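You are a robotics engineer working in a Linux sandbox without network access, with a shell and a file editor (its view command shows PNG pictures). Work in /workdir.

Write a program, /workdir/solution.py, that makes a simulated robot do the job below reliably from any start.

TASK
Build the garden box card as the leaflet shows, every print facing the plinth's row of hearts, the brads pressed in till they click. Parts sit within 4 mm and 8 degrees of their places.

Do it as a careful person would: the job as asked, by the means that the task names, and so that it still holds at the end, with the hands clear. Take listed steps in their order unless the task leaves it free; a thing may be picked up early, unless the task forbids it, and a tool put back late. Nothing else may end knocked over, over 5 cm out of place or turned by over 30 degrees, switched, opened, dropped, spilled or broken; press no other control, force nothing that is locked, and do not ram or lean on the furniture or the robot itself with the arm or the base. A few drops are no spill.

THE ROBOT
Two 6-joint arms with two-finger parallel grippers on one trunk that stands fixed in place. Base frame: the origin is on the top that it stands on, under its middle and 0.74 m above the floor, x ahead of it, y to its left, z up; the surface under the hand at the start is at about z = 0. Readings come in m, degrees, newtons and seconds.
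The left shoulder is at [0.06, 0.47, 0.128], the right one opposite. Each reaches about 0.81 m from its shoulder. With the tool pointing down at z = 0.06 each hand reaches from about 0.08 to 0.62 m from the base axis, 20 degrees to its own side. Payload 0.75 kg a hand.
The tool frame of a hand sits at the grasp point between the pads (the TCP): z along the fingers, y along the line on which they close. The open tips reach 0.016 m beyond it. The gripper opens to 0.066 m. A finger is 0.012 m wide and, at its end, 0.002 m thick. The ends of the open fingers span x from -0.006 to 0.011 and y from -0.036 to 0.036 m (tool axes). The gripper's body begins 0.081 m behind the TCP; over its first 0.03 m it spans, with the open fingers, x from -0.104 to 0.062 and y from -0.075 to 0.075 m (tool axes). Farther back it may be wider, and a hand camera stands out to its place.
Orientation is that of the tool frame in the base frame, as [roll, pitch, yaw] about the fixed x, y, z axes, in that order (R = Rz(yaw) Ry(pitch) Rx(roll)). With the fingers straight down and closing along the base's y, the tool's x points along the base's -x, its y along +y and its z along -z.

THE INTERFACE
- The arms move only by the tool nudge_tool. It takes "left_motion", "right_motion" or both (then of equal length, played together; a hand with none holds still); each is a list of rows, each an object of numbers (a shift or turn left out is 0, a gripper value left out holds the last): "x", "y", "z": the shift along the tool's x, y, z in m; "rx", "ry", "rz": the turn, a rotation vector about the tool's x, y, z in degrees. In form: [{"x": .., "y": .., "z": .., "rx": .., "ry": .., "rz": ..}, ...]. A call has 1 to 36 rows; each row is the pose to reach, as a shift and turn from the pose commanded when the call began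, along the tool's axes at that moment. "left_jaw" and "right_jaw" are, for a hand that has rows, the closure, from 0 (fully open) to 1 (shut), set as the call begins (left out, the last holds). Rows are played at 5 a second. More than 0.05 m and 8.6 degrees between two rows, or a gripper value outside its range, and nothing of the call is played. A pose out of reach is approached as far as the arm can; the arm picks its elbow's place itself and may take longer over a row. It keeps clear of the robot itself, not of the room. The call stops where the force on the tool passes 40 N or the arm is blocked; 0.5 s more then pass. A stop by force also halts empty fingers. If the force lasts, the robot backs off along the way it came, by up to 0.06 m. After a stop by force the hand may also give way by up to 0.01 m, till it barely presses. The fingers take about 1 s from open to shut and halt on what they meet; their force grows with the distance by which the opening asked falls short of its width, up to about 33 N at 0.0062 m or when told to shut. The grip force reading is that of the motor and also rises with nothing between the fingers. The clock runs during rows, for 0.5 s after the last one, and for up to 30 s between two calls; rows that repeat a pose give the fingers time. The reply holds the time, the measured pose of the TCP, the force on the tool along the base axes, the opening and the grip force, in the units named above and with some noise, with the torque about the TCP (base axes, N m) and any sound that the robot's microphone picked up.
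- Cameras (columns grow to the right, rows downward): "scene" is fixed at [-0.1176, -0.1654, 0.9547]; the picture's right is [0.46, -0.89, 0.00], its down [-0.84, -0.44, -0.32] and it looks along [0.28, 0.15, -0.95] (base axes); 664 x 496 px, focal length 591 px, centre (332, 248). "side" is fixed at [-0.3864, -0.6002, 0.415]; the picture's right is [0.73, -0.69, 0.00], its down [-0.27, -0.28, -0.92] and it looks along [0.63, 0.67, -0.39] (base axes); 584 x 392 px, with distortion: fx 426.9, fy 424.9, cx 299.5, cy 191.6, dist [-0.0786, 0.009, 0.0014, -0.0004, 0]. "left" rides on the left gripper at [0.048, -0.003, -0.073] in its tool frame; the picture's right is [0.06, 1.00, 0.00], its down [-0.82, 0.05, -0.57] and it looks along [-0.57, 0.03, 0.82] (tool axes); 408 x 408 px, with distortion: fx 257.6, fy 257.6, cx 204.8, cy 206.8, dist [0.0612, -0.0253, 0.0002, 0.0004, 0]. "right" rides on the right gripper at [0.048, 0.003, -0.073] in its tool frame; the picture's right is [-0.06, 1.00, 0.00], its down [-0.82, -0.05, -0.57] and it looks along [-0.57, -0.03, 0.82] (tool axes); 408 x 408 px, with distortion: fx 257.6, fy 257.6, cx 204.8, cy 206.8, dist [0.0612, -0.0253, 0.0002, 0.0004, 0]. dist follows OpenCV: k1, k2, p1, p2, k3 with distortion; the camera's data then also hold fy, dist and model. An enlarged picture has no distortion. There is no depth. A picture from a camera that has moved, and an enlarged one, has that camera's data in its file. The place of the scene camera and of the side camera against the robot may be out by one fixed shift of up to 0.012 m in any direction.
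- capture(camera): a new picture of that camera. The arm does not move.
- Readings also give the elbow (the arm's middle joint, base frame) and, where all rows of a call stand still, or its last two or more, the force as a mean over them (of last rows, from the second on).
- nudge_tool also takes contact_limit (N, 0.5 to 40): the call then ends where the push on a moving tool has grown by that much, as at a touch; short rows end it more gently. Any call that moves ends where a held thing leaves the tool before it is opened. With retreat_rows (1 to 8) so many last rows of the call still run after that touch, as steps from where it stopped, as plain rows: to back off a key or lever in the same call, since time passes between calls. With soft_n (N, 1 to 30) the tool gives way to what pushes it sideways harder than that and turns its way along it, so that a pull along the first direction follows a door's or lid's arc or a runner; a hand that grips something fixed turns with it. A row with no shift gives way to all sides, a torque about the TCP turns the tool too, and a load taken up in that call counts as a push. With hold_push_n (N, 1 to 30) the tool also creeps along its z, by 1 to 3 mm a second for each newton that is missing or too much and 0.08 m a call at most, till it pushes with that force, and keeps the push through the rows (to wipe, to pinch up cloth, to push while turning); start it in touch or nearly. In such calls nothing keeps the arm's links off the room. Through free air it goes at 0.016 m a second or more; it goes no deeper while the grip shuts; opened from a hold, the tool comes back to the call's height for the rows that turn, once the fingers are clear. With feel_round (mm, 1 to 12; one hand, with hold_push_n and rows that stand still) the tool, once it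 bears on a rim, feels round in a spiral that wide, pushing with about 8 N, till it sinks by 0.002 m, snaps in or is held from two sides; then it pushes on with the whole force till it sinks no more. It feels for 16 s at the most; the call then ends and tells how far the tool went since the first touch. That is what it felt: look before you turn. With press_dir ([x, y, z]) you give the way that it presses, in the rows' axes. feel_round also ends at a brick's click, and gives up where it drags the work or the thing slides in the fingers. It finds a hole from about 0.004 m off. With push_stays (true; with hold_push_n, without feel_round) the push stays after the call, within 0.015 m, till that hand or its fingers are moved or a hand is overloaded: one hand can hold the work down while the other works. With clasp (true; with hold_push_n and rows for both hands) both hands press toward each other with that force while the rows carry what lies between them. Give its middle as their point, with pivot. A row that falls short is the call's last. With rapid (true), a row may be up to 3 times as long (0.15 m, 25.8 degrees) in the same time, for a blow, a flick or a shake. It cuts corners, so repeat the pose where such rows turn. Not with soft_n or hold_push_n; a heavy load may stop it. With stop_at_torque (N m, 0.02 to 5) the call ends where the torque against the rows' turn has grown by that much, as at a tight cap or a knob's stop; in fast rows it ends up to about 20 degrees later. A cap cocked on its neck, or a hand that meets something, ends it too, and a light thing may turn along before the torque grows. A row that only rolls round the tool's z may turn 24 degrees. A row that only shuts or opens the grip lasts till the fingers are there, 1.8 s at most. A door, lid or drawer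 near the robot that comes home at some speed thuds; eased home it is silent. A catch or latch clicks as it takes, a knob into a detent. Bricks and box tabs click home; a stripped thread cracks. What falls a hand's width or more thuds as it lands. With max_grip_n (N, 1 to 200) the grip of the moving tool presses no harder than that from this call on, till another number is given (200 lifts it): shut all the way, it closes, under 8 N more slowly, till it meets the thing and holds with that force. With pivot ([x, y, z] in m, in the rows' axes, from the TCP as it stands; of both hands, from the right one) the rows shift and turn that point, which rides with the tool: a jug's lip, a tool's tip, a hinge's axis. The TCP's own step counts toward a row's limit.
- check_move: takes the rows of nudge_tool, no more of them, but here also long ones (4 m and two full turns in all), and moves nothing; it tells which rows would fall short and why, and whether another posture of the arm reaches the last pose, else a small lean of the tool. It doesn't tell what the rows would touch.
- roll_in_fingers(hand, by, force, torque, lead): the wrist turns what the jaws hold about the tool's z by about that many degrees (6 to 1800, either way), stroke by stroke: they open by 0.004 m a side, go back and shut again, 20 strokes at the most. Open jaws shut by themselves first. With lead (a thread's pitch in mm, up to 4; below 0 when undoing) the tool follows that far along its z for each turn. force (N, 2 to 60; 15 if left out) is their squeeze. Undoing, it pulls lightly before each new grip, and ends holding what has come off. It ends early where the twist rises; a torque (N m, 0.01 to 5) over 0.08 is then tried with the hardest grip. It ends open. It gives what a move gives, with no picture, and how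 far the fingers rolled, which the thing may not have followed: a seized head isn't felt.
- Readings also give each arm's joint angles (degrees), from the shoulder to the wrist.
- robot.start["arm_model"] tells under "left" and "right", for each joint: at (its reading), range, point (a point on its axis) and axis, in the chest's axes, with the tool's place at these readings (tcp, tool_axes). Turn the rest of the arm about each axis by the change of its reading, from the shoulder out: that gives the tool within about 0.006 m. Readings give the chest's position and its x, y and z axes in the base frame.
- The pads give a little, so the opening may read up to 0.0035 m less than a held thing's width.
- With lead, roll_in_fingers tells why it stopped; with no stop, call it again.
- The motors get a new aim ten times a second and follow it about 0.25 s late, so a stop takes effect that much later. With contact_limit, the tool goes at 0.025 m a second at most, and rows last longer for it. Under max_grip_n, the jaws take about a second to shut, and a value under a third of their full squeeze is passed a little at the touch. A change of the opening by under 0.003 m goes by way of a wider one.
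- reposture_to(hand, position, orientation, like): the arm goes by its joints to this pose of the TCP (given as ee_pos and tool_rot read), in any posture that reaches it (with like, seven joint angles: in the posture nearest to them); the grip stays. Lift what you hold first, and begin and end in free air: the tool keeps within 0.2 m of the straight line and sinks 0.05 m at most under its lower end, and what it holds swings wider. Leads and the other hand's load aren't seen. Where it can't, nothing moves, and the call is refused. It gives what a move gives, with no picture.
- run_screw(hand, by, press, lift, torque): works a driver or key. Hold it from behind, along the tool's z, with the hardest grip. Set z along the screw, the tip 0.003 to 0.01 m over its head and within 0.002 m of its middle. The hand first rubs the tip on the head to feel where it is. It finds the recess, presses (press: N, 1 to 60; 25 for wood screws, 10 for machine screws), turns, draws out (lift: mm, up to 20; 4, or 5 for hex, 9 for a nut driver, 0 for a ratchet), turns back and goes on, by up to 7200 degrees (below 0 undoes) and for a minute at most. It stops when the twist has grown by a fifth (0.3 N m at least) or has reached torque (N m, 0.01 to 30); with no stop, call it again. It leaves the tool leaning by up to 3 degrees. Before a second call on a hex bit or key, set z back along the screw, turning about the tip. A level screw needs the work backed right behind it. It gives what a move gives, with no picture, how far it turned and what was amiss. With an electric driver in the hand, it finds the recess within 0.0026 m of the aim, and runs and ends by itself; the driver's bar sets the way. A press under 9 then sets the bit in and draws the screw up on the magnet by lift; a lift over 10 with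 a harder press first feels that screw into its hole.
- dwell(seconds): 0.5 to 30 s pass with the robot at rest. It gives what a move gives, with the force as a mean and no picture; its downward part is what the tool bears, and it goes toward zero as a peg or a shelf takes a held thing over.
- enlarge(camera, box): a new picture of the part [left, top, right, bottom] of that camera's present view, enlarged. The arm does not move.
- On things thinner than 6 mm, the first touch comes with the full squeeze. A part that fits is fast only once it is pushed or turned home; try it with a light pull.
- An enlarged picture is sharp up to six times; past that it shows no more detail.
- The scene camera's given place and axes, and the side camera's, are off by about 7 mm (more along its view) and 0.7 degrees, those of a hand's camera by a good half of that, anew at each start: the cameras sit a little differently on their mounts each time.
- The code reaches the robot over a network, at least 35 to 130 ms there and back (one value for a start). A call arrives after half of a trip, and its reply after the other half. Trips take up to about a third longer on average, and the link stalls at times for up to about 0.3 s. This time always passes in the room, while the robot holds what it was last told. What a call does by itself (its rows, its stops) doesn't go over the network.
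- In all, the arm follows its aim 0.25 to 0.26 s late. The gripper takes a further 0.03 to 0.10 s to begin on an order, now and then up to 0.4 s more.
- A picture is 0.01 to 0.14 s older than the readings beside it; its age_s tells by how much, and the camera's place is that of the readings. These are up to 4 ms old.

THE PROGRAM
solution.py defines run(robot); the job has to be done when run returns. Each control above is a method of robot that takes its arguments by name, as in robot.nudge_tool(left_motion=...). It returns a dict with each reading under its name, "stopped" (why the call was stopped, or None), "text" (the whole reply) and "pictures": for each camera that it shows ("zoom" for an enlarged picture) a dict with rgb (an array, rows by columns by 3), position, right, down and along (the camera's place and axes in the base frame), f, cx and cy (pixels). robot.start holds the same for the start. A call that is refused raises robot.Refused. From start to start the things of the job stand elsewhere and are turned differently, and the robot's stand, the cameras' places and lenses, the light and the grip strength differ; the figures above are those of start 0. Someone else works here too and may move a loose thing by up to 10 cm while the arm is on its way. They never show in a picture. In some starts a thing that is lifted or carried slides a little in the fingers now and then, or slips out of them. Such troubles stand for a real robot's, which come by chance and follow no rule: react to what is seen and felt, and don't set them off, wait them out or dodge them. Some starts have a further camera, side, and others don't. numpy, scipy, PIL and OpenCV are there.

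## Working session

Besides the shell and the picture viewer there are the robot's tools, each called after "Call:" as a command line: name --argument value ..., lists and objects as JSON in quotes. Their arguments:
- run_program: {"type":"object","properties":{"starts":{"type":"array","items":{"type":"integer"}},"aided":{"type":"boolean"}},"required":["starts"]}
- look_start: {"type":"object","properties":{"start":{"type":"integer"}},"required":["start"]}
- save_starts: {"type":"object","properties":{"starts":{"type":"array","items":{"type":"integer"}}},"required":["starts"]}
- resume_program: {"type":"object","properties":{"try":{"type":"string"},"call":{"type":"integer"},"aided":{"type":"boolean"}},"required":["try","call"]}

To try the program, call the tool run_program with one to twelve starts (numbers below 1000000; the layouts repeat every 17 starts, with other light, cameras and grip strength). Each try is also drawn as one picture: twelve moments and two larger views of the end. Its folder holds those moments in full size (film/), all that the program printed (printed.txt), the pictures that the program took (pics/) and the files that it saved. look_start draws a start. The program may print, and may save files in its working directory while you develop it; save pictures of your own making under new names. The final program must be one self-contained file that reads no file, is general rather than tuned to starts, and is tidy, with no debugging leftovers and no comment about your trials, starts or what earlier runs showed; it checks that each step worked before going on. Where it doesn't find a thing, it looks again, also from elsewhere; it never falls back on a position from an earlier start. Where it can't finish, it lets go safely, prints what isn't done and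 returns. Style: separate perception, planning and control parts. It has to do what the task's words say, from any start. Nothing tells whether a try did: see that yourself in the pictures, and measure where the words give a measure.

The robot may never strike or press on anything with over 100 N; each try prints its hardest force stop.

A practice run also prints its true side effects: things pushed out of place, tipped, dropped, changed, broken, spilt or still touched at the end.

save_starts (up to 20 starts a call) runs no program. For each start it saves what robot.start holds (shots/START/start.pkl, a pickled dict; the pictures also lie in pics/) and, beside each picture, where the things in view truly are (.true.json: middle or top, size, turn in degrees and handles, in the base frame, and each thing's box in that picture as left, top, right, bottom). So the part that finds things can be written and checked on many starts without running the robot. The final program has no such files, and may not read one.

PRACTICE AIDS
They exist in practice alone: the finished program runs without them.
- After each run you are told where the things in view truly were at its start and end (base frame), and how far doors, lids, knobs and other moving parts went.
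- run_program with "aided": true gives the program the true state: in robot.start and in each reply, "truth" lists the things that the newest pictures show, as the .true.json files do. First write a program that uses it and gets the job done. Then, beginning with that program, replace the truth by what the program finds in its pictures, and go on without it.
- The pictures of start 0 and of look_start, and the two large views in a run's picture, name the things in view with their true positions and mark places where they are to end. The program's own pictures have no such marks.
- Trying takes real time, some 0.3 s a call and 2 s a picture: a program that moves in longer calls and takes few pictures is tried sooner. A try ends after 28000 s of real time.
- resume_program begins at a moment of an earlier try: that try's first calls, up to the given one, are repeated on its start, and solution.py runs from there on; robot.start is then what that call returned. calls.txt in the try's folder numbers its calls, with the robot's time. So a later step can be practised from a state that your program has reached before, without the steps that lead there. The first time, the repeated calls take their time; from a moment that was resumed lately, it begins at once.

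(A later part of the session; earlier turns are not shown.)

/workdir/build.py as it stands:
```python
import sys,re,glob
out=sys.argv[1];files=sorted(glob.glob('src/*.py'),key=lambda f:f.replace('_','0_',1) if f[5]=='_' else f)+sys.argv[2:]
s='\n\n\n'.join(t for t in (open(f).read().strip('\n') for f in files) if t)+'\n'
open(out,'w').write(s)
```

```bash
cd /workdir && cat src/d_world.py; cat src/f3_brads.py
```

```text
class Hand:
    """What is known of one arm: its joint errors, where its tool and camera are, and its opening."""

    PLAY = spread(0.25, 0.08)      # what the joint errors do not explain; it changes as the arm travels

    def __init__(self, belief, start, side):
        self.side, self.sign = side, 1 if side == "left" else -1
        self.kinematics = Kinematics(start, side)
        self.joints = Joints(belief, self.kinematics)
        self.tool = Frame(belief, side + " hand", self.joints, np.eye(4), self.PLAY)
        self.mount = inv(self.reported_pose(start)) @ camera_pose(start["pictures"][side])
        self.camera = Frame(belief, side, self.tool, self.mount, spread((2.5, 3, 4.5), 0.3))
        self.fingertips = Frame(belief, side + " fingertips", self.tool, np.eye(4), spread(0.2, 0.1))
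        self.gap = MAX_GAP
        self.read(start)

    def reported_pose(self, reply):
        axes = Rotation.from_euler("xyz", reply[self.side + "_tool_rot"], degrees=True).as_matrix()
        return rigid(axes, reply[self.side + "_ee_pos"])

    def read(self, reply):
        self.gap = reply[self.side + "_finger_gap"]
        self.note(self.reported_pose(reply), np.radians(reply[self.side + "_joint angles"])[Kinematics.MOVING])

    def note(self, reported_pose, angles):
        angles = self.kinematics.refine(reported_pose, angles, 0.8)
        if self.joints.reading is not None:
            keep = np.exp(-max(0.0, norm(angles - self.joints.reading) - 1 * DEG) / (25 * DEG))
            self.tool.value = twist_pose(pose_twist(self.tool.value) * keep)
            self.tool.belief.forget(self.tool, self.PLAY, keep)
        self.joints.reading = angles

    @property
    def angles(self):
        return self.joints.reading

    @property
    def empty(self):
        return self.gap < 0.5 * MM

    def pose(self, angles=None):
        angles = self.angles if angles is None else angles
        return self.kinematics.forward(angles + self.joints.value)[0] @ self.tool.value

    def hulls(self):
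        """Convex pieces of the hand and the arm in the base frame, the two fingers first."""
        pose, _, joints = self.kinematics.forward(self.angles + self.joints.value)
        cube = block(*[(-0.028, 0.028)] * 3)
        return [apply(pose, piece) for piece in hand_hulls(self.gap)] \
            + [np.r_[joints[a] + cube, joints[b] + cube] for a, b in ((1, 2), (2, 4))]


def camera_pose(data):
    return rigid(Rotation.from_matrix(np.c_[data["right"], data["down"], data["along"]]).as_matrix(), data["position"])


class World:
    """The robot's picture of the table. Poses start from a rough idea of the bench and are then seen."""

    SLID = spread((1, 1, 0), (0, 0, 0.5))                   # a board that may have been touched
    MOVED = spread((35, 35, 0), (0, 0, 4))                  # a board that has to be looked for
    STANDING = spread((0.4, 0.2, 0.2), (1.2, 0.2, 0.3))     # a card in a slot

    def __init__(self, start):
        self.belief = belief = Belief()
        self.matcher = Matcher(belief)
        self.hands = {side: Hand(belief, start, side) for side in ("left", "right")}
        self.fixed_cameras = {name: Frame(belief, name, None, camera_pose(data), spread(7, 0.7))
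                              for name, data in start["pictures"].items() if name not in self.hands}
        level = spread((0, 0, 0.3), (0.05, 0.05, 0))
        self.plinth = Frame(belief, "plinth", None, flat(0.2, 0.03, BOARD_TOP, -90 * DEG), self.MOVED + level)
        self.racks, self.cards = {}, {}
        for side, y in (("left", 0.27), ("right", -0.25)):
            rack = Frame(belief, side + " rack", None, flat(0.145, y, BOARD_TOP, -90 * DEG), self.MOVED * 0.6 + level)
            self.racks[side] = rack
            for name, pose in RACK_SEATS[side].items():
                self.cards[name] = Frame(belief, name, rack, pose, self.STANDING, CARDS[name])
        self.roof = Frame(belief, "roof", self.racks["right"], ROOF_ON_RACK, spread((1, 1, 0.3), (0.2, 0.2, 0.5)),
                          roof_shape())
        self.easel = Frame(belief, "easel", None, flat(0.33, 0.03, 0, -90 * DEG), spread((35, 18, 0), (0, 0, 3.5)),
                           Shape(rectangle(0, 75, 420, 150)))
        self.leaflet = Frame(belief, "leaflet", self.easel, turn(x=60 * DEG) @ shift(y=0.149), spread(2, 0.8),
                             leaflet_shape())
        self.brads = [Frame(belief, "brad %d" % number, None, np.eye(4), spread(0, 0)) for number in (1, 2, 3)]
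        self.spots = []          # where loose brads seem to lie
        self.clicks = 0          # how many have been heard
        self.update_slots()

    def listen(self, reply):
        self.clicks += any(word in reply["text"].partition("heard")[2] for word in ("snap", "click"))
        return reply

    def load(self, parent):
        """The things that stand on a board or are held by a tool."""
        return [f for f in self.belief.frames if getattr(f, "parent", None) is parent
                and f.shape is not None and f.shape.outline is not None]

    def with_load(self, frame):
        return [frame] + [thing for part in self.load(frame) for thing in self.with_load(part)]

    def update_slots(self):
        self.plinth.shape = plinth_shape([thing.name for thing in self.load(self.plinth)])
        for side, rack in self.racks.items():
            rack.shape = rack_shape(side, [thing.name for thing in self.load(rack)])

    def attach(self, thing, parent, pose, sigma):
        thing.attach(parent, pose, sigma)
        self.update_slots()

    def holder(self, thing):
        return next((hand for hand in self.hands.values() if thing.parent is hand.tool), None)

    @staticmethod
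    def swing(thing):
        """Small things are turned more easily than large ones."""
        return max(1.0, 0.06 / np.ptp(thing.shape.corners(), axis=0).max())

    def play(self, thing):
        """How far a touch may move a thing: in the fingers, or on what bears it."""
        if self.holder(thing):
            return in_plane(thing.value[1, :3], 1, 1.5 * self.swing(thing))
        return in_plane(thing.pose()[2, :3], 1, 0.5 * self.swing(thing))

    def allow_move(self, thing, factor):
        """Widens the spread of a thing that does not show where it was; in the fingers it slides, swings and tips."""
        if self.holder(thing):
            sigma = spread((0.5, 0, 0.8), (0.25, 1.1 * self.swing(thing), 0.1))
            self.belief.loosen(thing, sigma * factor, inv(thing.value) @ shift(z=TIP))
        else:
            self.belief.loosen(thing, self.play(thing) * factor)

    def touched(self, *things):
        for thing in things:
            self.belief.loosen(thing, self.play(thing))

    def pinched(self, thing, hand, grip):
        """Notes that the fingers have centred a thing between them; `grip` is their planned pose on it."""
        closing = grip[:3, 1]
        slip = pose_twist(grip @ inv(hand.pose()) @ thing.pose())
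        slip = np.r_[slip[:3] - closing * (slip[:3] @ closing), closing * (slip[3:] @ closing)]
        self.attach(thing, hand.tool, inv(grip) @ twist_pose(slip), spread(0.2, 0.45))
        self.belief.loosen(thing, self.play(thing) * np.repeat((1.5, 0.7), 3))

    @property
    def boards(self):
        return self.plinth, *self.racks.values()

    @staticmethod
    def over(board, places, margin=0.0):
        return (abs(apply(inv(board.pose()), places)[..., :2]) < board.shape.outline.max(0) + margin).all(-1)

    def level_at(self, places):
        """The height of the table or of the board at each place."""
        return np.max([board.pose()[2, 3] * self.over(board, places) for board in self.boards], axis=0)

    def confirm(self, picture, things, needed=0.6, least=20, hidden=True):
        """Fits the things to the picture and keeps the result if enough of their edges are there.

        Returns the share of matched edge points, or zero with the belief left as it was.
        """
        before = self.belief.snapshot()
        offsets = [hand.joints.value.copy() for hand in self.hands.values()]
        results = self.matcher.match(picture, things, self.hands.values() if hidden else [])
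        count = sum(points for points, _ in results)
        share = sum(points * share for points, share in results) / max(count, 1)
        if count < least or share < needed:
            self.belief.restore(before)
            return 0.0
        for hand, offset in zip(self.hands.values(), offsets):
            self.belief.loosen(hand.joints, np.full(6, 0.05 * norm(hand.joints.value - offset)))
        return share

    def track(self, picture, frame, factors=(0, 3, 12)):
        """Confirms a frame with its load, allowing for a larger move at each further attempt."""
        before = best = self.belief.snapshot()
        best_share = 0.0
        for factor in factors:
            self.allow_move(frame, factor)
            share = self.confirm(picture, self.with_load(frame), max(0.65 if factor else 0.5, best_share + 0.08))
            if share:
                best_share, best = share, self.belief.snapshot()
            self.belief.restore(before)
            if best_share > (0.72 if self.holder(frame) else 0.6):
                break
        self.belief.restore(best)
        return best_share > 0

    def track_sway(self, picture):
        """Measures anew how far the side walls lean in their slots, and how far the roof has gone with them."""
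        sways = {name: (PLINTH_SEATS[name], 3, 2 * DEG) for name in WALLS} | {"roof": (ROOF_ON_WALLS, 0, 4 * MM)}
        for thing in self.load(self.plinth):
            if thing.name in sways:
                home, axis, sigma = sways[thing.name]
                before, free = self.belief.snapshot(), np.arange(6) == axis
                thing.value = home @ twist_pose(pose_twist(inv(home) @ thing.value) * ~free)
                self.belief.loosen(thing, sigma * free)
                if not self.confirm(picture, self.with_load(thing), 0.7):
                    self.belief.restore(before)

    def search(self, picture, frame, yaws):
        """Looks for a board in a wide picture, turned by any of the given angles."""
        things, before = self.with_load(frame), self.belief.snapshot()
        best_share, best = 0.0, before
        for pose in self.matcher.sweep(picture, frame, things, self.hands.values(), yaws)[:4]:
            frame.value = pose
            share = self.confirm(picture, things, 0.62, 80)
            if share > best_share:
                best_share, best = share, self.belief.snapshot()
            self.belief.restore(before)
            if share > 0.85:
                break
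        self.belief.restore(best)
        return best_share > 0

    def note_spots(self, spots):
        self.spots = spots + [old for old in self.spots if all(norm(old - new) > 20 * MM for new in spots)]

    def adopt_brad(self, brad, sighting, scores):
        """Gives a brad the pose that explains its sightings best, if its edges are there."""
        pose = sighting.poses[scores.argmax()]
        brad.shape = brad_shape()
        brad.attach(None, pose, in_plane(pose[2, :3], 2, 6) + spread(0.4, 1))
        if self.confirm(sighting.picture, [brad], 0.7):
            self.spots = [spot for spot in self.spots if norm(spot[:2] - brad.pose()[:2, 3]) > 18 * MM]
            return True
        brad.shape = None
        return False

    def lose(self, part):
        """Forgets how a part lies, but for the spot under its last known place."""
        place = part.pose()[:3, 3]
        self.attach(part, None, at_height(part.pose(), -1), spread(0, 0))
        if part in self.brads:
            self.spots.insert(0, np.r_[place[:2], self.level_at(place) + 11 * MM])
            part.shape = None

    def lay_flat(self, part):
        """If a fallen part seems to lie level on the table or a board, takes that to be exactly so."""
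        pose, points = part.pose(), apply(part.pose(), part.shape.rows[:, :3])
        middle = apply(pose, part.shape.corners().mean(0))
        height = self.level_at(middle) + np.ptp(part.shape.heights) / 2
        if abs(points[:, 2] - height).max() < 3.5 * MM:
            levelling = turn(*np.cross(pose[:3, 2], UP) * np.sign(pose[2, 2]))
            self.attach(part, None, shift(*middle[:2], height) @ levelling @ shift(*-middle) @ pose,
                        spread((0.7, 0.7, 0.3), (0.3, 0.3, 1)))

    def turn_over(self, part):
        self.attach(part, None, part.pose() @ shift(z=part.shape.heights.sum()) @ turn(y=np.pi), spread(0.7, 1))
def roof_grip(planner, missed):
    """Which way round the roof is taken (0 or pi), and the tool's pose on it for holding it by its long edges."""
    world = planner.world
    roof, goal = world.roof, world.plinth.pose() @ ROOF_ON_WALLS
    goals = [goal, raised(goal, 0.04)] \
        + [raised(goal, 0.02) @ shift(x=6 * MM * sign) @ turn(y=4.5 * DEG * sign) for sign in (1, -1)]
    obstacles = Obstacles(world, planner.hand, MAX_GAP, world.with_load(roof), alone=True)
    swings = (0,) if roof.parent is world.plinth else (0, np.pi)
    options = [((tilt / 30) ** 2 + (10.5 - depth) + abs(along) / 4,
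                (swing, shift(along * MM, 0, -depth * MM) @ at_tips(tool_axes(yaw, tilt * DEG))))
               for swing, yaw, tilt, depth, along in itertools.product(
                   swings, (0, np.pi), range(-30, 41, 5), (10.5, 6.5, 3.5), (0, 20, -20, 40, -40))]

    def further(option):
        source, grip = roof.pose() @ turn(z=option[0]), option[1]
        postures = planner.postures([pose @ grip for pose in [source, raised(source, 0.04)] + goals])
        if min((obstacles.clearance(angles, 5 * MM) for angles in postures), default=0) < 3 * MM:
            return np.inf
        return planner.mean_strain(postures) + 2 * misses(source @ grip, missed)

    best = cheapest(options, further, 0)[1]
    if best is None:
        raise Unreachable("no grip on the roof suits both its place and its seat")
    return best


def wall_tabs(world):
    """Where the tabs on top of the two walls are, in the plinth's frame."""
    return np.array([apply(world.cards[name].value, (0, 114 * MM, 0)) for name in WALLS])


def over_walls(world, end, height, other_height, aside=0.0):
    """The roof's pose with the slot at one end over its wall's tab, and its ends at these heights above home."""
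    tabs = wall_tabs(world)
    span = tabs[1] - tabs[0]
    axes = turn(z=np.arctan2(span[1], span[0])) @ turn(y=(other_height - height) / (2 * ROOF_SLOTS[end, 0]))
    place = shift(tabs[end, 0] + aside, tabs[end, 1], height) @ ROOF_ON_WALLS
    return world.plinth.pose() @ place @ axes @ shift(*-ROOF_SLOTS[end])


def brad_grip(angle):
    """The tool's pose in a brad's frame, leaning from its axis by `angle` degrees about the closing line.

    The fingertips stay above the head's underside, and above the table however the brad rests.
    """
    beyond, height = (np.interp(abs(angle), (0, 30, 45, 60, 90, 135, 180), values) * MM
                      for values in ((0, 1.5, 2, 2.5, 4.5, 2, 0), (1.8, 3.9, 4.8, 5.5, 4, 4.5, 7)))
    return shift(-np.sign(angle) * beyond, 0, height) @ at_tips(tool_axes(0, angle * DEG))


class BradPlan:
    """Which arm takes a loose brad, with what grip, and where it brings it.

    `seat` is the brad's pose in the roof. If no grip suits both the way it rests and one of the
    holes, `seat` is None, and the brad is first set down at `rest`, where it is easier to take.
    Tool poses like those that have `missed` before are shunned.
    """

    OPEN, RELEASED = 31 * MM, 25 * MM
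    STEEPEST = 55        # degrees between hand and brad with which it can still be put into the roof

    def __init__(self, planners, brad, holes, missed):
        self.world, self.holes, self.missed, self.seats = planners[0].world, holes, missed, {}
        self.obstacles = {planner: Obstacles(self.world, planner.hand, self.OPEN, [brad], alone=True)
                          for planner in planners}
        self.seat = self.rest = None
        pick = self.direct(brad.pose())[1]
        if pick:
            self.seat = self.best_seat(*pick[:2])[1]
        else:
            pick, self.rest = self.indirect(brad.pose())
        if pick:
            planner, self.grip, self.source = pick[0], brad_grip(pick[1]), pick[2]
        else:
            self.source = brad.pose()
            planner, self.grip, self.rest = self.out_of_corner(self.source)
        self.side = planner.hand.side

    def cost(self, planner, angle, pose):
        return self.tool_cost(planner, pose @ brad_grip(angle))

    def tool_cost(self, planner, tool):
        """How awkward it is to come down to this tool pose."""
        postures = planner.postures([tool, raised(tool, 0.035)])
        room = min((self.obstacles[planner].clearance(angles, 6 * MM) for angles in postures), default=0) / MM
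        if room < 1.5:
            return np.inf
        return planner.mean_strain(postures) + max(0, 7 - room) / 2 + max(0, 4 - room) + 2 * misses(tool, self.missed)

    @staticmethod
    def turned(pose):
        """The brad's pose, turned about its axis so that its y is level, with its lean in degrees."""
        axis = pose[:3, 2]
        yaws = np.arange(24) * 15 * DEG if abs(axis[2]) > 0.95 else np.arctan2(axis[1], axis[0]) + np.array([0, np.pi])
        for yaw in yaws:
            lean = np.arctan2(axis[0] * np.cos(yaw) + axis[1] * np.sin(yaw), axis[2])
            yield flat(*pose[:3, 3], yaw) @ turn(y=lean), 5 * round(lean / DEG / 5)

    def picks(self, pose):
        """The ways of taking a brad, as (planner, grip angle, the brad's pose for that grip) with a cost."""
        return [((tilt / 40) ** 2, (planner, (tilt - lean + 180) % 360 - 180, source)) for planner, (source, lean), tilt
                in itertools.product(self.obstacles, self.turned(pose), (-45, -35, -20, -10, 0, 10, 20, 35, 45))]

    def best_seat(self, planner, angle):
        if (planner, angle) not in self.seats:
            seats = [(0, flat(x, 0, 0, spin * DEG)) for x in self.holes for spin in range(0, 360, 20)]
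            self.seats[planner, angle] = cheapest(
                seats, lambda seat: self.cost(planner, angle, self.world.roof.pose() @ seat))
        return self.seats[planner, angle]

    def direct(self, pose):
        def further(pick):
            cost = self.cost(*pick)
            return cost if cost == np.inf else cost + self.best_seat(*pick[:2])[0]

        return cheapest([(cost + (pick[1] / 35) ** 2, pick) for cost, pick in self.picks(pose)
                         if self.holes and abs(pick[1]) <= self.STEEPEST], further)

    def indirect(self, pose):
        rated = sorted(((cost + self.cost(*pick), pick) for cost, pick in self.picks(pose)), key=lambda pair: -pair[0])
        picks = {pick[:2]: (cost, pick) for cost, pick in rated if cost < np.inf}.values()
        options = []
        for (x, y, level), (penalty, lean), yaw, (cost, pick) in itertools.product(
                self.free_places(), ((0, 0), (0.5, 44), (0.5, -44), (3, 90), (3, -90), (4, 100), (4, -100)),
                np.arange(12) * 30 * DEG, picks):
            tilt = (pick[1] + lean + 180) % 360 - 180
            if abs(tilt) <= 46:
                way = norm(pose[:2, 3] - (x, y))
                options.append((cost + penalty + (tilt / 40) ** 2 + 2 * way, (pick, (x, y, level, lean * DEG, yaw))))

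        def further(option):
            pick, rest = option[0], brad_at_rest(*option[1])
            cost = self.cost(*pick[:2], rest)
            onward = cost < np.inf and self.holes and abs(rest[2, 2]) < 0.95
            return cost + min(self.direct(rest)[0] / 2, 4) if onward else cost

        best = cheapest(options, further)[1]
        return (best[0], brad_at_rest(*best[1])) if best else (None, None)

    def out_of_corner(self, pose):
        """An arm and a grip from any side on a brad that is hard to get at, and where to set it down as it lay."""
        middle = apply(pose, 4.5 * MM * UP)
        ground = shift(*middle[:2], self.world.level_at(middle))
        tips, picks = block((-5 * MM, 5 * MM), (-self.OPEN / 2, self.OPEN / 2), [0]), []
        for yaw, tilt, roll in itertools.product(range(0, 360, 10), range(-45, 46, 15), range(-30, 31, 10)):
            aim = shift(*middle) @ tool_axes(yaw * DEG, tilt * DEG) @ turn(x=roll * DEG)
            beyond = min((apply(inv(ground) @ aim, tips)[:, 2].min() - 0.5 * MM) / -aim[2, 2], 5 * MM)
            cost = (tilt / 40) ** 2 + (5 - beyond / MM) / 2
            if beyond > 0:
                picks += [(cost, (planner, at_tips(aim @ shift(z=beyond)))) for planner in self.obstacles]
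        pick = cheapest(picks, lambda pick: self.tool_cost(*pick))[1]
        moves = [(2 * norm(middle[:2] - (x, y)), flat(x, y, level, yaw * DEG) @ inv(ground))
                 for x, y, level in self.free_places() for yaw in range(0, 360, 30) if pick]
        move = cheapest(moves, lambda move: self.tool_cost(pick[0], move @ pick[1]))[1]
        if move is None:
            raise Unreachable("a brad lies where it cannot be taken")
        return pick[0], inv(pose) @ pick[1], move @ pose

    def free_places(self):
        """Level places away from the plinth that have room for a brad, as x, y and height."""
        world = self.world
        around = 24 * MM * np.array([(1, 1, 0), (1, -1, 0), (-1, 1, 0), (-1, -1, 0)])
        for place in block(np.arange(0.05, 0.36, 0.05), np.arange(-0.36, 0.3, 0.045), [0]):
            levels = [world.level_at(corner) for corner in place + around]
            props = abs(apply(inv(world.racks["right"].pose() @ ROOF_ON_RACK), place)[:2]) < (0.07, 0.05)
            if np.ptp(levels) < 2 * MM and norm(place[:2] - WORK_PLACE[:2, 3]) > WORK_RADIUS + 0.02 \
                    and not props.all() and all(norm(place[:2] - spot[:2]) > 0.045 for spot in world.spots):
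                yield place[0], place[1], levels[0]
```

```bash
cd /workdir && cat dev.py; cat mk.sh; cat brads.py; ls runs/034_start87 | head -40
```

```text
import pickle, time, traceback, os, copy
def fname(f): return getattr(f, 'name', None) or 'joints ' + str(f.rows.start)
def dump_state(B):
    W = B.world
    return dict(frames=[(fname(f), fname(f.parent) if getattr(f, 'parent', None) else None, f.value.copy()) for f in W.belief.frames],
                cov=W.belief.covariance.copy(), hands={s: (h.joints.reading.copy(), h.gap) for s, h in W.hands.items()},
                arms={s: (a.aim, a.slack.state.copy(), a.slack.covariance.copy()) for s, a in B.arms.items()},
                plans={c.name: p._asdict() for c, p in B.plans.items() if isinstance(p, tuple)},
                brads=[b.shape is not None for b in W.brads], spots=list(W.spots))
def load_state(B, S):
    W = B.world; by = {fname(f): f for f in W.belief.frames}; n = len(W.belief.covariance); idx = []; src = []
    for k, (name, parent, value) in enumerate(S['frames']):
        if name not in by: continue
        f = by[name]; f.value = value.copy(); idx += list(range(f.rows.start, f.rows.stop)); src += list(range(6 * k, 6 * k + 6))
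        if hasattr(f, 'parent'): f.parent = by[parent] if parent else None
    W.belief.covariance[np.ix_(idx, idx)] = S['cov'][np.ix_(src, src)]
    for s, h in W.hands.items(): h.joints.reading, h.gap = S['hands'][s]
    for s, a in B.arms.items(): a.aim, a.slack.state, a.slack.covariance = S['arms'][s]
    for name, d in S['plans'].items():
        if 'early' in d: B.plans[by[name]] = CardPlan(**d)
    for b, has in zip(W.brads, S.get('brads') or []): b.shape = brad_shape() if has else None
    W.spots = list(S.get('spots', []))
    W.update_slots()
def overlay(M, pic, things, hands, scale=1.5, gamma=.75):
    e = Edges(pic, things, *M.surroundings(pic, hands)); im = cv2.resize(((pic.rgb[..., ::-1] / 255.) ** gamma * 255).astype(np.uint8), None, fx=scale, fy=scale, interpolation=cv2.INTER_CUBIC)
    if len(e.pixels) == 0: return im
    pl, st = pic.edges_across(e.pixels, e.normals, e.dark, 7); hit = ((abs(pl) < 1.3) & (st > .4)).any(1)
    for p, h in zip(e.pixels, hit): cv2.circle(im, tuple(np.round(((p + .5) * scale - .5) * 8).astype(int).tolist()), 6, (0, 255, 0) if h else (0, 0, 255), -1, cv2.LINE_AA, 3)
    return im
def tw(t): return '[' + ' '.join('%.1f' % v for v in np.asarray(t) / np.repeat((MM, DEG), 3)) + ']'
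def mm(t): return '[' + ' '.join('%.1f' % (v / MM) for v in np.ravel(t)) + ']'
class Dev: B = None; calls = 0; t = 0.; last = None; truth = {}; out = None; n = 0; quiet = False; step = ''
def say(*a):
    if Dev.out is None: Dev.out = open('log.txt', 'w')
    print('%4d' % Dev.calls, *a, file=Dev.out, flush=True)
class Proxy:
    def __init__(s, r, start=None): s.r = r; s.start = start or r.start; s.Refused = r.Refused
    def __getattr__(s, k):
        def call(**kw):
            rep = getattr(s.r, k)(**kw); Dev.calls += 1; Dev.t = rep.get('time_s', Dev.t)
            if 'left_force' in rep: Dev.last = rep
            if rep.get('truth'): Dev.truth = rep['truth']
            if rep.get('stopped'): say('STOPPED', rep['stopped'])
            for l in rep['text'].split('\n'):
                if 'out of reach' in l or 'short' in l: say('SHORT', l[:250])
            for l in rep['text'].split('\n'):
                if any(w in l for w in ('sound', 'heard', 'click', 'thud')): say('SOUND', l[:200])
            if Dev.calls < 12: say(k, rep['text'][:600].replace('\n', ' | ')) if k == 'enlarge' and Dev.n == 0 else None
            return rep
        return call
_confirm = World.confirm; _match = Matcher.match; _search = World.search
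def match(s, *a):
    Dev.res = _match(s, *a); return Dev.res
Matcher.match = match
def confirm(s, picture, things, needed=0.6, least=20, hidden=True):
    S = dump_state(Dev.B); f = things[0]; c0 = picture.camera.pose(); p0 = f.pose(); v0 = f.value.copy(); t = time.time()
    r = _confirm(s, picture, things, needed, least, hidden); Dev.n += 1
    rel = pose_twist(inv(inv(c0) @ p0) @ inv(picture.camera.pose()) @ f.pose())
    say('  see', Dev.n, picture.camera.name, '->', f.name, 'OK' if r else 'FAIL', ' '.join('%s%d:%.2f' % (t_.name[:3], n, sh) for t_, (n, sh) in zip(things, Dev.res) if n), 'rel', tw(rel), 'own', tw(pose_twist(inv(v0) @ f.value)), '%.1fs' % (time.time() - t))
    if not Dev.quiet:
        cv2.imwrite('o%03d.jpg' % Dev.n, overlay(s.matcher, picture, things, s.hands.values() if hidden else []), [cv2.IMWRITE_JPEG_QUALITY, 88])
        pickle.dump(dict(S=S, rgb=cv2.imencode('.png', picture.rgb)[1], f=picture.focal, c=picture.centre + .5, cam=picture.camera.name, things=[t_.name for t_ in things]), open('s%03d.pkl' % Dev.n, 'wb'))
    return r
World.confirm = confirm
_settle = Arm.settle
def settle(s, goal, tolerance, points=((0, 0, TIP),), axes=np.eye(3), tries=8):
    c = Dev.calls; e0 = s.misfit(goal, points, axes); _settle(s, goal, tolerance, points, axes, tries)
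    say('  settle', s.side, Dev.calls - c, mm(e0), '->', mm(s.misfit(goal, points, axes)))
Arm.settle = settle
_move = Arm.move
def move(s, poses, step=0.01, **o):
    _move(s, poses, step, **o)
    if o.get('touching'): say('  touch', s.side, 'err', mm(s.misfit(poses[-1], ((0, 0, TIP),), np.eye(3))), 'F', Dev.last[s.side + '_force'], 'gap', Dev.last[s.side + '_finger_gap'])
Arm.move = move
_gap = Arm.set_gap
def set_gap(s, gap, *a, **o):
    g = _gap(s, gap, *a, **o); say('  gap', s.side, mm(gap), mm(g), Dev.last[s.side + '_gripper_force']); return g
Arm.set_gap = set_gap
_se = Builder.offset
def offset(s, part, *a):
    e = _se(s, part, *a); say('  offset', part.name, tw(e)); return e
Builder.offset = offset
_rh = Builder.roof_heights
def roof_heights(s):
    h = _rh(s); W = s.world
    say('  roof', mm(apply(inv(W.plinth.pose() @ ROOF_ON_WALLS) @ W.roof.pose(), ROOF_SLOTS) - ROOF_SLOTS), 'tabs', mm([apply(W.cards[n].value, (0, .114, 0))[:2] for n in WALLS] - ROOF_SLOTS[:, :2])); return h
Builder.roof_heights = roof_heights
_bp = BradPlan.__init__
def bp(P, *a):
    t = time.time(); _bp(P, *a)
    say('  bradplan', P.side, 'grip', P.grip[:3, 2].round(2), P.grip[:3, 1].round(2), 'at', mm(P.source[:3, 3]), 'axis', P.source[:3, 2].round(2), 'hole %d spin %d' % (P.seat[0, 3] / MM, heading(P.seat) / DEG) if P.seat is not None else 'REST ' + mm(P.rest[:3, 3]) + str(P.rest[:3, 2].round(2)), '%.1fs' % (time.time() - t))
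BradPlan.__init__ = bp
_sb = sight_brad
def sight_brad(world, picture, spot):
    S = _sb(world, picture, spot); best = {}
    if S:
        for k in np.argsort(-S.scores): best.setdefault(round(S.ATTITUDES[k][0] / DEG), (round(S.ATTITUDES[k][1] / DEG), round(float(S.scores[k]), 3)))
    say('  sight', picture.camera.name, mm(spot), best); cv2.imwrite('b%03d.png' % Dev.calls, picture.rgb[..., ::-1]); return S
_ns = World.note_spots
def note_spots(s, spots):
    _ns(s, spots); say('  spots', *map(mm, spots), 'all', len(s.spots))
World.note_spots = note_spots
_lf = Builder.look_for
def look_for(s, thing):
    say('LOST', thing.name); _lf(s, thing)
Builder.look_for = look_for
def gs(grip): return mm(apply(grip, (.003, 0, TIP))) + ' z' + str(grip[:3, 2].round(2)) + ' y' + str(grip[:3, 1].round(1))
_cp = card_plan
def card_plan(planner, card):
    t = time.time(); s = _cp(planner, card); say('  plan', card.name, planner.hand.side, gs(s.grip), 'early', s.early, '%.1fs' % (time.time() - t)); return s
_fp = fallen_pinch
def fallen_pinch(planners, card, missed):
    say('  fallen', card.name, mm(card.pose()[:3, 3]), 'up', card.pose()[:3, 1].round(2), 'normal', card.pose()[:3, 2].round(2), [(t['centre'], t['yaw'], t.get('tilt')) for t in Dev.truth if card.name.split()[0] in t['name']], mm(apply(card.pose(), card.shape.corners().mean(0))))
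    t = time.time(); side, p = _fp(planners, card, missed); say('  pinch', side, gs(p.grip), mm(p.width), bool(p.plan), '%.1fs' % (time.time() - t)); return side, p
_ho = HandOver.__init__
def ho(s, *a):
    t = time.time(); _ho(s, *a); say('  handover to', s.taker.hand.side, gs(s.pinch.grip), bool(s.pinch.plan), np.degrees(s.posture).round(), '%.1fs' % (time.time() - t))
HandOver.__init__ = ho
_sp = shows_print
def shows_print(*a):
    r = _sp(*a); say('  print', r); return r
_bo = Builder.back_off
def back_off(s, arm, slipped):
    say('BACKOFF', arm.side, slipped, [p.name for p in s.world.load(arm.hand.tool)]); _bo(s, arm, slipped)
Builder.back_off = back_off
def status(B):
    W = B.world; P = W.plinth.pose()
    say('  state plinth', mm(P[:3, 3]), np.degrees(heading(P)).round(1), *['%s %s %s' % (k, np.degrees(h.joints.value).round(1), tw(pose_twist(h.tool.value))) for k, h in W.hands.items()])
    for t in Dev.truth:
        if t['name'] == 'slotted plinth': say('  truth plinth', t['centre'], t['yaw'])
def run(robot):
    start = None
    if RESUME:
        start = pickle.load(open(RESUME[0] + '/start.pkl', 'rb')); S = pickle.load(open(RESUME[0] + '/' + RESUME[1], 'rb')); Dev.calls = S['calls']
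    R = Proxy(robot, start); pickle.dump({k: v for k, v in R.start.items()}, open('start.pkl', 'wb'))
    Dev.B = B = Builder(R); steps = list(STEPS(B) if STEPS else B.steps()); first = 0
    if RESUME: load_state(B, S); first = [n for n, _ in steps].index(S['next'] if len(RESUME) < 3 else RESUME[2])
    t0 = time.time(); done = []
    for index, (name, step) in list(enumerate(steps))[first:]:
        S = dump_state(B); S.update(calls=Dev.calls, next=name); pickle.dump(S, open('ck_%s.pkl' % name.replace(' ', '_'), 'wb'))
        say('==', name, 'sim', round(Dev.t), 'real', round(time.time() - t0)); Dev.step = name
        try: step(); status(B)
        except Exception as e:
            say(traceback.format_exc()); print('FAILED', name, repr(e)); B.let_go(); break
    S = dump_state(B); S.update(calls=Dev.calls, next=''); pickle.dump(S, open('ck_end.pkl', 'wb'))
    print('end', Dev.calls, round(Dev.t), round(time.time() - t0))
RESUME = None; STEPS = None
_follow = Arm.follow
def follow(s, path, gap=None, hold=1, touching=False, **o):
    q0 = s.hand.angles.copy(); st = s.slack.state.copy(); a0 = s.aim; _follow(s, path, gap, hold, touching, **o)
    with open('joints.pkl', 'ab') as f: pickle.dump(dict(call=Dev.calls, side=s.side, q0=q0, path=np.array(path), a0=a0, aim=s.aim, q=s.hand.angles.copy(), state=st, hold=hold, touching=touching, gap=gap), f)
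Arm.follow = follow
#!/bin/bash
# mk.sh [python snippet appended to the dev build]
printf '%s\n' "$1" > /tmp/extra.py
python3 build.py solution.py dev.py /tmp/extra.py && python3 -m py_compile solution.py
import sys,glob,re
for fn in sorted(sum((glob.glob('runs/%s*/log.txt'%a) for a in sys.argv[1:]),[])):
    L=open(fn).read().split('\n');on=False;out=[]
    for i,l in enumerate(L):
        if '== brad' in l: on=True
        if on and 'bradplan' in l and 'hole' in l: hole=re.search(r'hole \S+',l).group()
        if on and 'settle' in l and i+2<len(L) and 'touch' in L[i+1] and 'gap 0.01' in L[i+1] and '-> roof' in L[i+2]:
            t=[]
            for m in L[i+1:i+22]:
                if 'settle' in m or '== ' in m: break
                if 'SOUND' in m: t.append('CLICK');break
                g=re.search(r'err \[(.*?)\] F \[(.*?)\]',m)
                if g: t.append('[%s|%s]'%(g.group(1),g.group(2).split()[-1]))
            print(fn[5:17].split('/')[0],l.split()[2][0],hole,' '.join(t))
b509.png
b512.png
calls.txt
ck_banner.pkl
ck_brad_1.pkl
ck_butterfly.pkl
ck_calibrating_the_left_arm.pkl
ck_calibrating_the_right_arm.pkl
ck_cloud.pkl
ck_end.pkl
ck_finding_the_things.pkl
ck_hill.pkl
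ck_left_wall.pkl
ck_meadow.pkl
ck_orange_flower.pkl
ck_pink_flower.pkl
ck_red_flower.pkl
ck_right_wall.pkl
ck_roof.pkl
ck_sky.pkl
ck_sun.pkl
ck_tree.pkl
ck_turning_the_plinth.pkl
film
film.png
joints.pkl
log.txt
o001.jpg
o002.jpg
o003.jpg
o004.jpg
o005.jpg
o006.jpg
o007.jpg
o008.jpg
o009.jpg
o010.jpg
o011.jpg
o012.jpg
o013.jpg
```

```bash
cd /workdir && sed -n '/== brad 1/,$p' runs/034_start87/log.txt | cut -c1-220 | head -90; python3 brads.py 027 034 | cut -c1-200
```

```text
 505 == brad 1 sim 841 real 1638
 508   see 199 right -> right rack OK rig102:0.99 rel [0.9 1.4 -0.4 -0.1 -0.0 0.3] own [0.9 1.5 -0.0 -0.0 -0.0 0.3] 1.1s
 509   sight right [85.1 -64.1 11.0] {0: (0, 0.953), 44: (170, 0.913), 90: (230, 0.86), 180: (0, 0.831)}
 511   see 200 right -> right rack OK rig35:1.00 rel [-1.3 -1.3 0.1 -0.0 0.0 -0.0] own [-1.2 -1.2 0.0 -0.0 0.0 -0.0] 0.9s
 512   sight right [85.1 -64.1 11.0] {0: (0, 0.972), 44: (10, 0.928), 90: (320, 0.869), 180: (0, 0.826)}
 512   see 201 right -> brad 1 OK bra88:0.98 rel [-0.2 0.2 -0.3 0.4 0.3 -1.6] own [-0.2 0.2 -0.2 0.4 0.3 -1.6] 0.4s
 512   bradplan left grip [ 0. -0. -1.] [ 0. -1.  0.] at [81.7 -66.5 7.8] axis [0.01 0.   1.  ] hole -45 spin 59 0.1s
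 516   see 202 left -> brad 1 OK bra86:1.00 rel [-0.5 1.4 -0.7 -0.4 0.8 -0.2] own [-0.4 1.4 -0.3 -0.4 0.8 -0.2] 0.7s
 518   see 203 left -> brad 1 OK bra88:0.97 rel [-0.1 0.0 -0.2 -0.0 0.1 -0.2] own [-0.1 0.0 -0.1 -0.0 0.1 -0.2] 0.5s
 519   settle left 1 [0.8 1.4 -3.7] -> [0.9 -0.0 0.9]
 521   settle left 1 [0.7 -0.6 2.6] -> [0.1 -0.2 0.8]
 523   gap left [0.0] [16.2] 32.8
 524   touch left err [0.1 -1.8 -2.2] F [-0.4, 0.8, -1.5] gap 0.0162
 527   see 204 right -> plinth OK pli36:1.00 ban67:0.97 mea93:0.90 sky115:0.70 lef96:0.92 rig104:0.92 but8:0.75 pin49:0.92 ora58:0.86 roo152:0.98 rel [-0.2 0.9 1.4 0.1 0.2 -0.0] own [0.2 -0.1 0.0 0.0 0.0 0.0] 1.2s
 527   see 205 right -> left wall OK lef96:0.92 rel [0.0 -0.0 0.0 -0.4 0.0 -0.0] own [0.0 0.0 0.0 -0.4 -0.0 -0.0] 0.1s
 527   see 206 right -> right wall OK rig104:0.88 rel [-0.0 -0.0 -0.0 -0.0 -0.0 0.0] own [0.0 0.0 -0.0 -0.0 -0.0 0.0] 0.1s
 527   see 207 right -> roof OK roo158:0.99 rel [0.5 -0.0 0.2 0.1 0.0 0.0] own [0.5 -0.0 0.0 0.1 -0.0 0.0] 0.1s
 531   see 208 left -> roof OK roo63:0.90 rel [-0.2 0.3 0.4 -0.1 -0.1 -0.1] own [-0.0 0.0 -0.0 -0.1 -0.0 -0.1] 0.5s
 531   see 209 left -> brad 1 OK bra39:0.92 rel [0.2 0.2 -1.5 -0.1 0.2 -0.0] own [0.2 0.2 -1.5 -0.0 0.2 -0.0] 0.1s
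 532   touch left err [0.9 -0.3 1.9] F [-0.3, -0.7, 1.8] gap 0.0162
 534   see 210 right -> roof OK roo72:0.99 rel [-0.0 1.2 0.4 0.0 0.1 -0.1] own [0.0 0.0 -0.0 -0.1 0.0 0.0] 0.5s
 534   see 211 right -> brad 1 OK bra45:0.98 rel [0.0 0.3 1.3 -0.2 -1.6 0.0] own [0.4 0.1 1.0 -0.2 -1.5 -0.0] 0.1s
 538   settle left 4 [1.0 -0.2 2.6] -> [0.1 0.1 0.3]
 539   touch left err [0.8 -3.4 4.4] F [0.7, -0.4, 10.1] gap 0.0162
 540   see 212 right -> roof OK roo60:0.97 rel [1.8 -0.2 0.0 -0.0 0.0 0.1] own [1.7 -0.2 0.0 -0.0 0.0 0.1] 0.6s
 540   see 213 right -> brad 1 OK bra38:1.00 rel [-0.5 0.0 0.4 0.0 0.9 -0.0] own [-0.5 0.0 0.4 0.0 0.9 -0.0] 0.1s
 541   touch left err [-1.0 -1.9 -0.4] F [-0.1, -1.1, -1.5] gap 0.0162
 542   see 214 right -> roof OK roo69:0.74 rel [0.0 -0.0 0.0 0.0 -0.0 0.0] own [-0.0 -0.0 0.0 0.0 -0.0 0.0] 0.3s
 542   see 215 right -> brad 1 OK bra39:0.97 rel [-0.0 0.0 0.1 0.1 0.1 0.0] own [0.0 0.0 0.1 0.1 0.1 0.0] 0.1s
 544   settle left 2 [-1.1 -1.9 1.8] -> [0.1 -0.2 0.1]
 545   touch left err [0.6 -3.0 4.9] F [0.8, -2.5, 13.9] gap 0.0162
 546   see 216 right -> roof OK roo58:0.95 rel [0.5 0.1 0.0 -0.0 0.0 -0.0] own [0.5 0.1 0.0 -0.0 0.0 -0.0] 0.4s
 546   see 217 right -> brad 1 OK bra36:1.00 rel [-0.0 0.0 -0.2 -0.0 0.5 -0.0] own [-0.0 0.0 -0.2 -0.0 0.5 -0.0] 0.1s
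 547   touch left err [0.1 -1.0 2.9] F [0.2, -0.7, -3.4] gap 0.0162
 548   see 218 right -> roof OK roo74:0.74 rel [-0.0 -0.0 0.0 0.0 -0.0 0.0] own [-0.0 -0.0 0.0 0.0 -0.0 0.0] 0.5s
 548   see 219 right -> brad 1 OK bra43:0.98 rel [0.1 0.1 -0.1 0.1 -0.8 -0.0] own [0.1 0.0 -0.0 0.1 -0.8 -0.0] 0.1s
 549   settle left 1 [0.3 -1.2 4.9] -> [-0.2 -0.5 -0.7]
 550   touch left err [-0.0 -2.7 4.6] F [0.8, -2.2, 12.4] gap 0.0162
 551   see 220 right -> roof OK roo57:0.96 rel [0.4 0.0 0.0 -0.0 0.0 -0.0] own [0.3 0.0 0.0 -0.0 0.0 -0.0] 0.5s
 551   see 221 right -> brad 1 OK bra38:1.00 rel [0.0 0.0 0.0 -0.0 0.3 -0.0] own [0.0 0.0 0.0 -0.0 0.3 -0.0] 0.1s
 552   touch left err [0.6 -1.2 1.4] F [0.1, -0.7, -2.5] gap 0.0162
 553   see 222 right -> roof OK roo73:0.70 rel [0.1 -0.0 0.0 -0.0 -0.0 0.0] own [0.0 -0.0 0.0 -0.0 -0.0 0.0] 0.8s
 553   see 223 right -> brad 1 OK bra42:1.00 rel [-0.2 -0.0 0.1 0.1 0.1 0.0] own [-0.1 -0.0 0.0 0.1 0.1 -0.0] 0.2s
 555   settle left 2 [0.5 -1.1 3.4] -> [-0.2 0.2 -1.4]
 556   touch left err [-0.6 -1.9 4.6] F [-1.2, -1.4, 10.7] gap 0.0162
 557   see 224 right -> roof OK roo57:0.95 rel [-0.4 -0.1 0.0 -0.0 0.0 -0.0] own [-0.4 -0.1 0.0 -0.0 0.0 -0.0] 1.5s
 557   see 225 right -> brad 1 OK bra36:1.00 rel [-0.3 0.0 0.2 0.0 -0.2 -0.0] own [-0.3 0.0 0.2 0.0 -0.2 -0.0] 0.4s
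 558   touch left err [-0.6 -1.9 2.2] F [-1.0, 1.3, -1.4] gap 0.0162
 559   see 226 right -> roof OK roo73:0.67 rel [0.0 0.1 0.0 0.0 0.0 0.0] own [0.0 0.1 0.0 0.0 0.0 0.0] 1.1s
 559   see 227 right -> brad 1 OK bra39:0.97 rel [0.0 0.0 0.0 0.0 -0.5 -0.0] own [0.0 0.0 0.0 0.0 -0.5 -0.0] 0.2s
 563   settle left 4 [-0.6 -2.0 4.2] -> [-0.0 0.5 -0.6]
 564   touch left err [-0.5 -1.6 4.5] F [0.2, -1.9, 12.8] gap 0.0162
 565   see 228 right -> roof OK roo58:0.98 rel [-0.0 -0.0 0.0 -0.0 0.0 0.0] own [-0.1 -0.0 0.0 -0.0 0.0 0.0] 0.5s
 565   see 229 right -> brad 1 OK bra32:1.00 rel [-0.0 0.0 0.3 0.0 0.4 -0.0] own [-0.0 0.0 0.3 0.0 0.4 -0.0] 0.2s
 566   touch left err [-0.7 0.7 -0.4] F [-0.6, -0.4, -1.4] gap 0.0162
 567   see 230 right -> roof OK roo68:0.74 rel [-0.1 0.0 0.0 0.0 0.0 0.0] own [-0.1 0.0 0.0 0.0 0.0 0.0] 0.5s
 567   see 231 right -> brad 1 OK bra40:0.97 rel [0.0 0.0 -0.2 0.0 -0.3 -0.0] own [0.0 0.0 -0.1 0.0 -0.3 -0.0] 0.1s
 571   settle left 4 [-0.7 0.7 1.5] -> [0.5 0.4 0.4]
 572   touch left err [0.4 -2.1 4.8] F [0.8, -1.8, 11.4] gap 0.0162
 573   see 232 right -> roof OK roo62:0.95 rel [0.3 -0.2 0.0 -0.0 0.0 -0.0] own [0.3 -0.2 0.0 -0.0 0.0 -0.0] 0.5s
 573   see 233 right -> brad 1 OK bra34:1.00 rel [0.1 0.0 -0.3 -0.0 0.6 -0.0] own [0.1 0.0 -0.3 -0.0 0.6 -0.0] 0.1s
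 573 Traceback (most recent call last):
  File "solution.py", line 2961, in run
    try: step(); status(B)
         ~~~~^^
  File "solution.py", line 2801, in <lambda>
    yield brad.name, lambda brad=brad: self.insist(self.build_brad, brad)
                                       ~~~~~~~~~~~^^^^^^^^^^^^^^^^^^^^^^^
  File "solution.py", line 2372, in insist
    return step(*arguments)
  File "solution.py", line 2756, in build_brad
    self.seat_brad(self.arms[self.plans[brad].side], brad)
    ~~~~~~~~~~~~~~^^^^^^^^^^^^^^^^^^^^^^^^^^^^^^^^^^^^^^^^
  File "solution.py", line 2731, in seat_brad
    raise Trouble("a brad does not go into its hole")
<run_path>.Trouble: a brad does not go into its hole

 574   touch left err [1.0 -1.1 0.1] F [0.6, 0.7, -2.7] gap 0.0162
 579   touch left err [-0.4 1.5 0.3] F [0.3, -0.3, 1.8] gap 0.0162
 580   gap left [24.2] [24.1] 0.1
 581   touch left err [1.0 -1.0 2.7] F [-0.1, -0.1, -2.5] gap 0.0241
 583   gap right [66.0] [65.7] 0.1
 584   touch right err [1.9 -0.7 -2.6] F [-0.1, 0.3, -2.8] gap 0.0657
027_start53 l hole -45 [-0.2 -0.2 0.0|2.3] [0.4 -0.2 0.5|2.3] CLICK
027_start53 r hole 0 [0.2 -0.3 -0.2|0.9] [0.8 0.7 1.6|1.4] CLICK
027_start54 r hole -45 [0.8 1.0 0.5|2.2] [-0.1 1.0 0.8|2.8] [-0.1 1.1 2.2|2.4] CLICK
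027_start54 r hole 45 [-0.2 -0.1 0.2|1.9] CLICK
027_start54 r hole 0 [0.6 -0.1 0.5|2.1] CLICK
027_start58 r hole 45 [-0.2 -0.4 0.0|-0.9] [0.1 0.9 1.6|2.1] [0.1 0.7 2.8|2.4] CLICK
027_start60 r hole 45 [0.2 0.2 -0.1|0.6] CLICK
027_start60 r hole -45 [0.4 -0.9 0.3|0.6] CLICK
027_start61 r hole 0 [-0.5 -0.0 0.3|0.6] CLICK
027_start64 r hole 45 [-0.2 0.1 0.8|2.2] CLICK
027_start64 r hole -45 [0.3 1.1 2.0|0.7] [0.0 1.4 2.6|1.7] [0.1 1.4 3.7|1.5] CLICK
027_start65 r hole 45 [0.4 -0.3 1.6|1.6] CLICK
027_start65 r hole -45 [0.7 -0.7 0.4|2.5] CLICK
027_start65 r hole 0 [0.2 -0.2 0.6|1.9] [-0.4 0.4 2.2|-0.8] CLICK
027_start67 r hole 45 [-0.4 -0.5 0.4|2.2] CLICK
027_start67 r hole -45 [-0.3 0.5 4.1|0.9] [0.1 0.8 -0.1|-2.5]
027_start67 r hole -45 [0.8 0.4 4.8|1.9] [0.9 0.3 0.5|-2.4]
027_start67 r hole -45 [0.0 -1.1 2.8|2.0] [-0.4 -0.5 2.5|0.3] [-0.3 -0.4 3.9|0.0] CLICK
027_start67 r hole 0 [-0.4 0.3 0.7|1.4] [0.0 0.2 2.1|0.0] CLICK
027_start69 r hole 45 [-0.1 -0.8 -0.2|1.4] [0.4 -0.4 1.7|-0.2] CLICK
027_start69 l hole -45 [-0.1 -0.2 0.2|1.4] CLICK
027_start72 r hole 0 [0.3 1.2 0.8|2.6] CLICK
034_start101 r hole 45 [0.0 0.5 1.2|-0.2] CLICK
034_start101 r hole -45 [0.2 1.5 4.6|1.9] [0.2 1.2 3.0|-0.1]
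034_start101 r hole -45 [0.6 -0.6 1.9|2.2] CLICK
034_start101 r hole 0 [-0.1 0.8 0.8|1.4] CLICK
034_start102 r hole 0 [0.0 1.1 0.4|1.5] CLICK
034_start102 l hole -45 [-0.3 0.8 1.0|1.8] CLICK
034_start102 r hole 45 [0.7 0.7 0.3|1.0] [-0.2 -0.3 2.1|-0.9] CLICK
034_start106 r hole 45 [-0.8 0.2 -0.7|2.8] CLICK
034_start106 r hole 0 [0.1 -0.3 1.5|1.0] CLICK
034_start106 l hole -45 [-0.0 0.3 0.4|1.9] CLICK
034_start78 r hole 0 [-0.1 0.8 2.7|1.0] [0.5 0.4 1.4|0.8] [0.5 0.5 3.0|1.4] CLICK
034_start78 r hole -45 [0.3 -0.2 0.5|1.4] CLICK
034_start78 l hole 45 [0.2 -0.7 0.4|0.9] CLICK
034_start87 l hole -45 [0.8 -3.4 4.4|10.1] [-1.0 -1.9 -0.4|-1.5]
034_start87 l hole -45 [0.6 -3.0 4.9|13.9] [0.1 -1.0 2.9|-3.4]
034_start87 l hole -45 [-0.0 -2.7 4.6|12.4] [0.6 -1.2 1.4|-2.5]
034_start87 l hole -45 [-0.6 -1.9 4.6|10.7] [-0.6 -1.9 2.2|-1.4]
034_start87 l hole -45 [-0.5 -1.6 4.5|12.8] [-0.7 0.7 -0.4|-1.4]
034_start87 l hole -45 [0.4 -2.1 4.8|11.4] [1.0 -1.1 0.1|-2.7] [-0.4 1.5 0.3|1.8]
034_start88 r hole -45 [0.9 0.3 1.6|2.4] CLICK
034_start88 r hole 45 [-0.2 0.1 2.3|1.0] CLICK
034_start90 r hole 45 [0.3 -0.2 1.3|1.9] CLICK
034_start90 r hole 0 [-0.4 0.4 2.1|1.3] [0.3 0.6 2.0|1.1] [0.1 0.5 3.5|0.7] CLICK
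034_start92 r hole 45 [-0.3 0.9 1.2|1.4] CLICK
034_start92 r hole 0 [-0.5 -0.7 -0.7|0.1] CLICK
034_start92 r hole -45 [0.0 1.3 -0.3|0.9] [-0.3 0.4 2.5|-1.7] [-0.3 0.2 1.1|0.6] [-0.2 0.4 2.6|0.6] CLICK
034_start93 r hole 0 [0.3 -0.0 2.1|1.8] [0.2 0.8 1.8|2.8] [0.2 0.8 2.9|2.1] CLICK
034_start93 r hole -45 [0.4 -0.3 -0.0|2.4] CLICK
034_start96 r hole 0 [-0.2 -0.6 1.3|1.3] [0.3 0.3 1.8|-0.5] CLICK
034_start96 r hole -45 [-0.0 -0.4 -0.1|1.9] CLICK
034_start98 r hole 45 [1.0 -0.5 0.2|1.7] CLICK
034_start98 r hole 0 [0.9 0.5 1.1|0.7] [0.9 0.9 1.9|1.0] [-0.3 1.1 3.1|1.9] CLICK
034_start98 r hole -45 [0.6 -0.2 0.0|0.9] [1.7 -1.1 0.1|-2.0] [1.7 -1.0 1.3|1.4] CLICK
```

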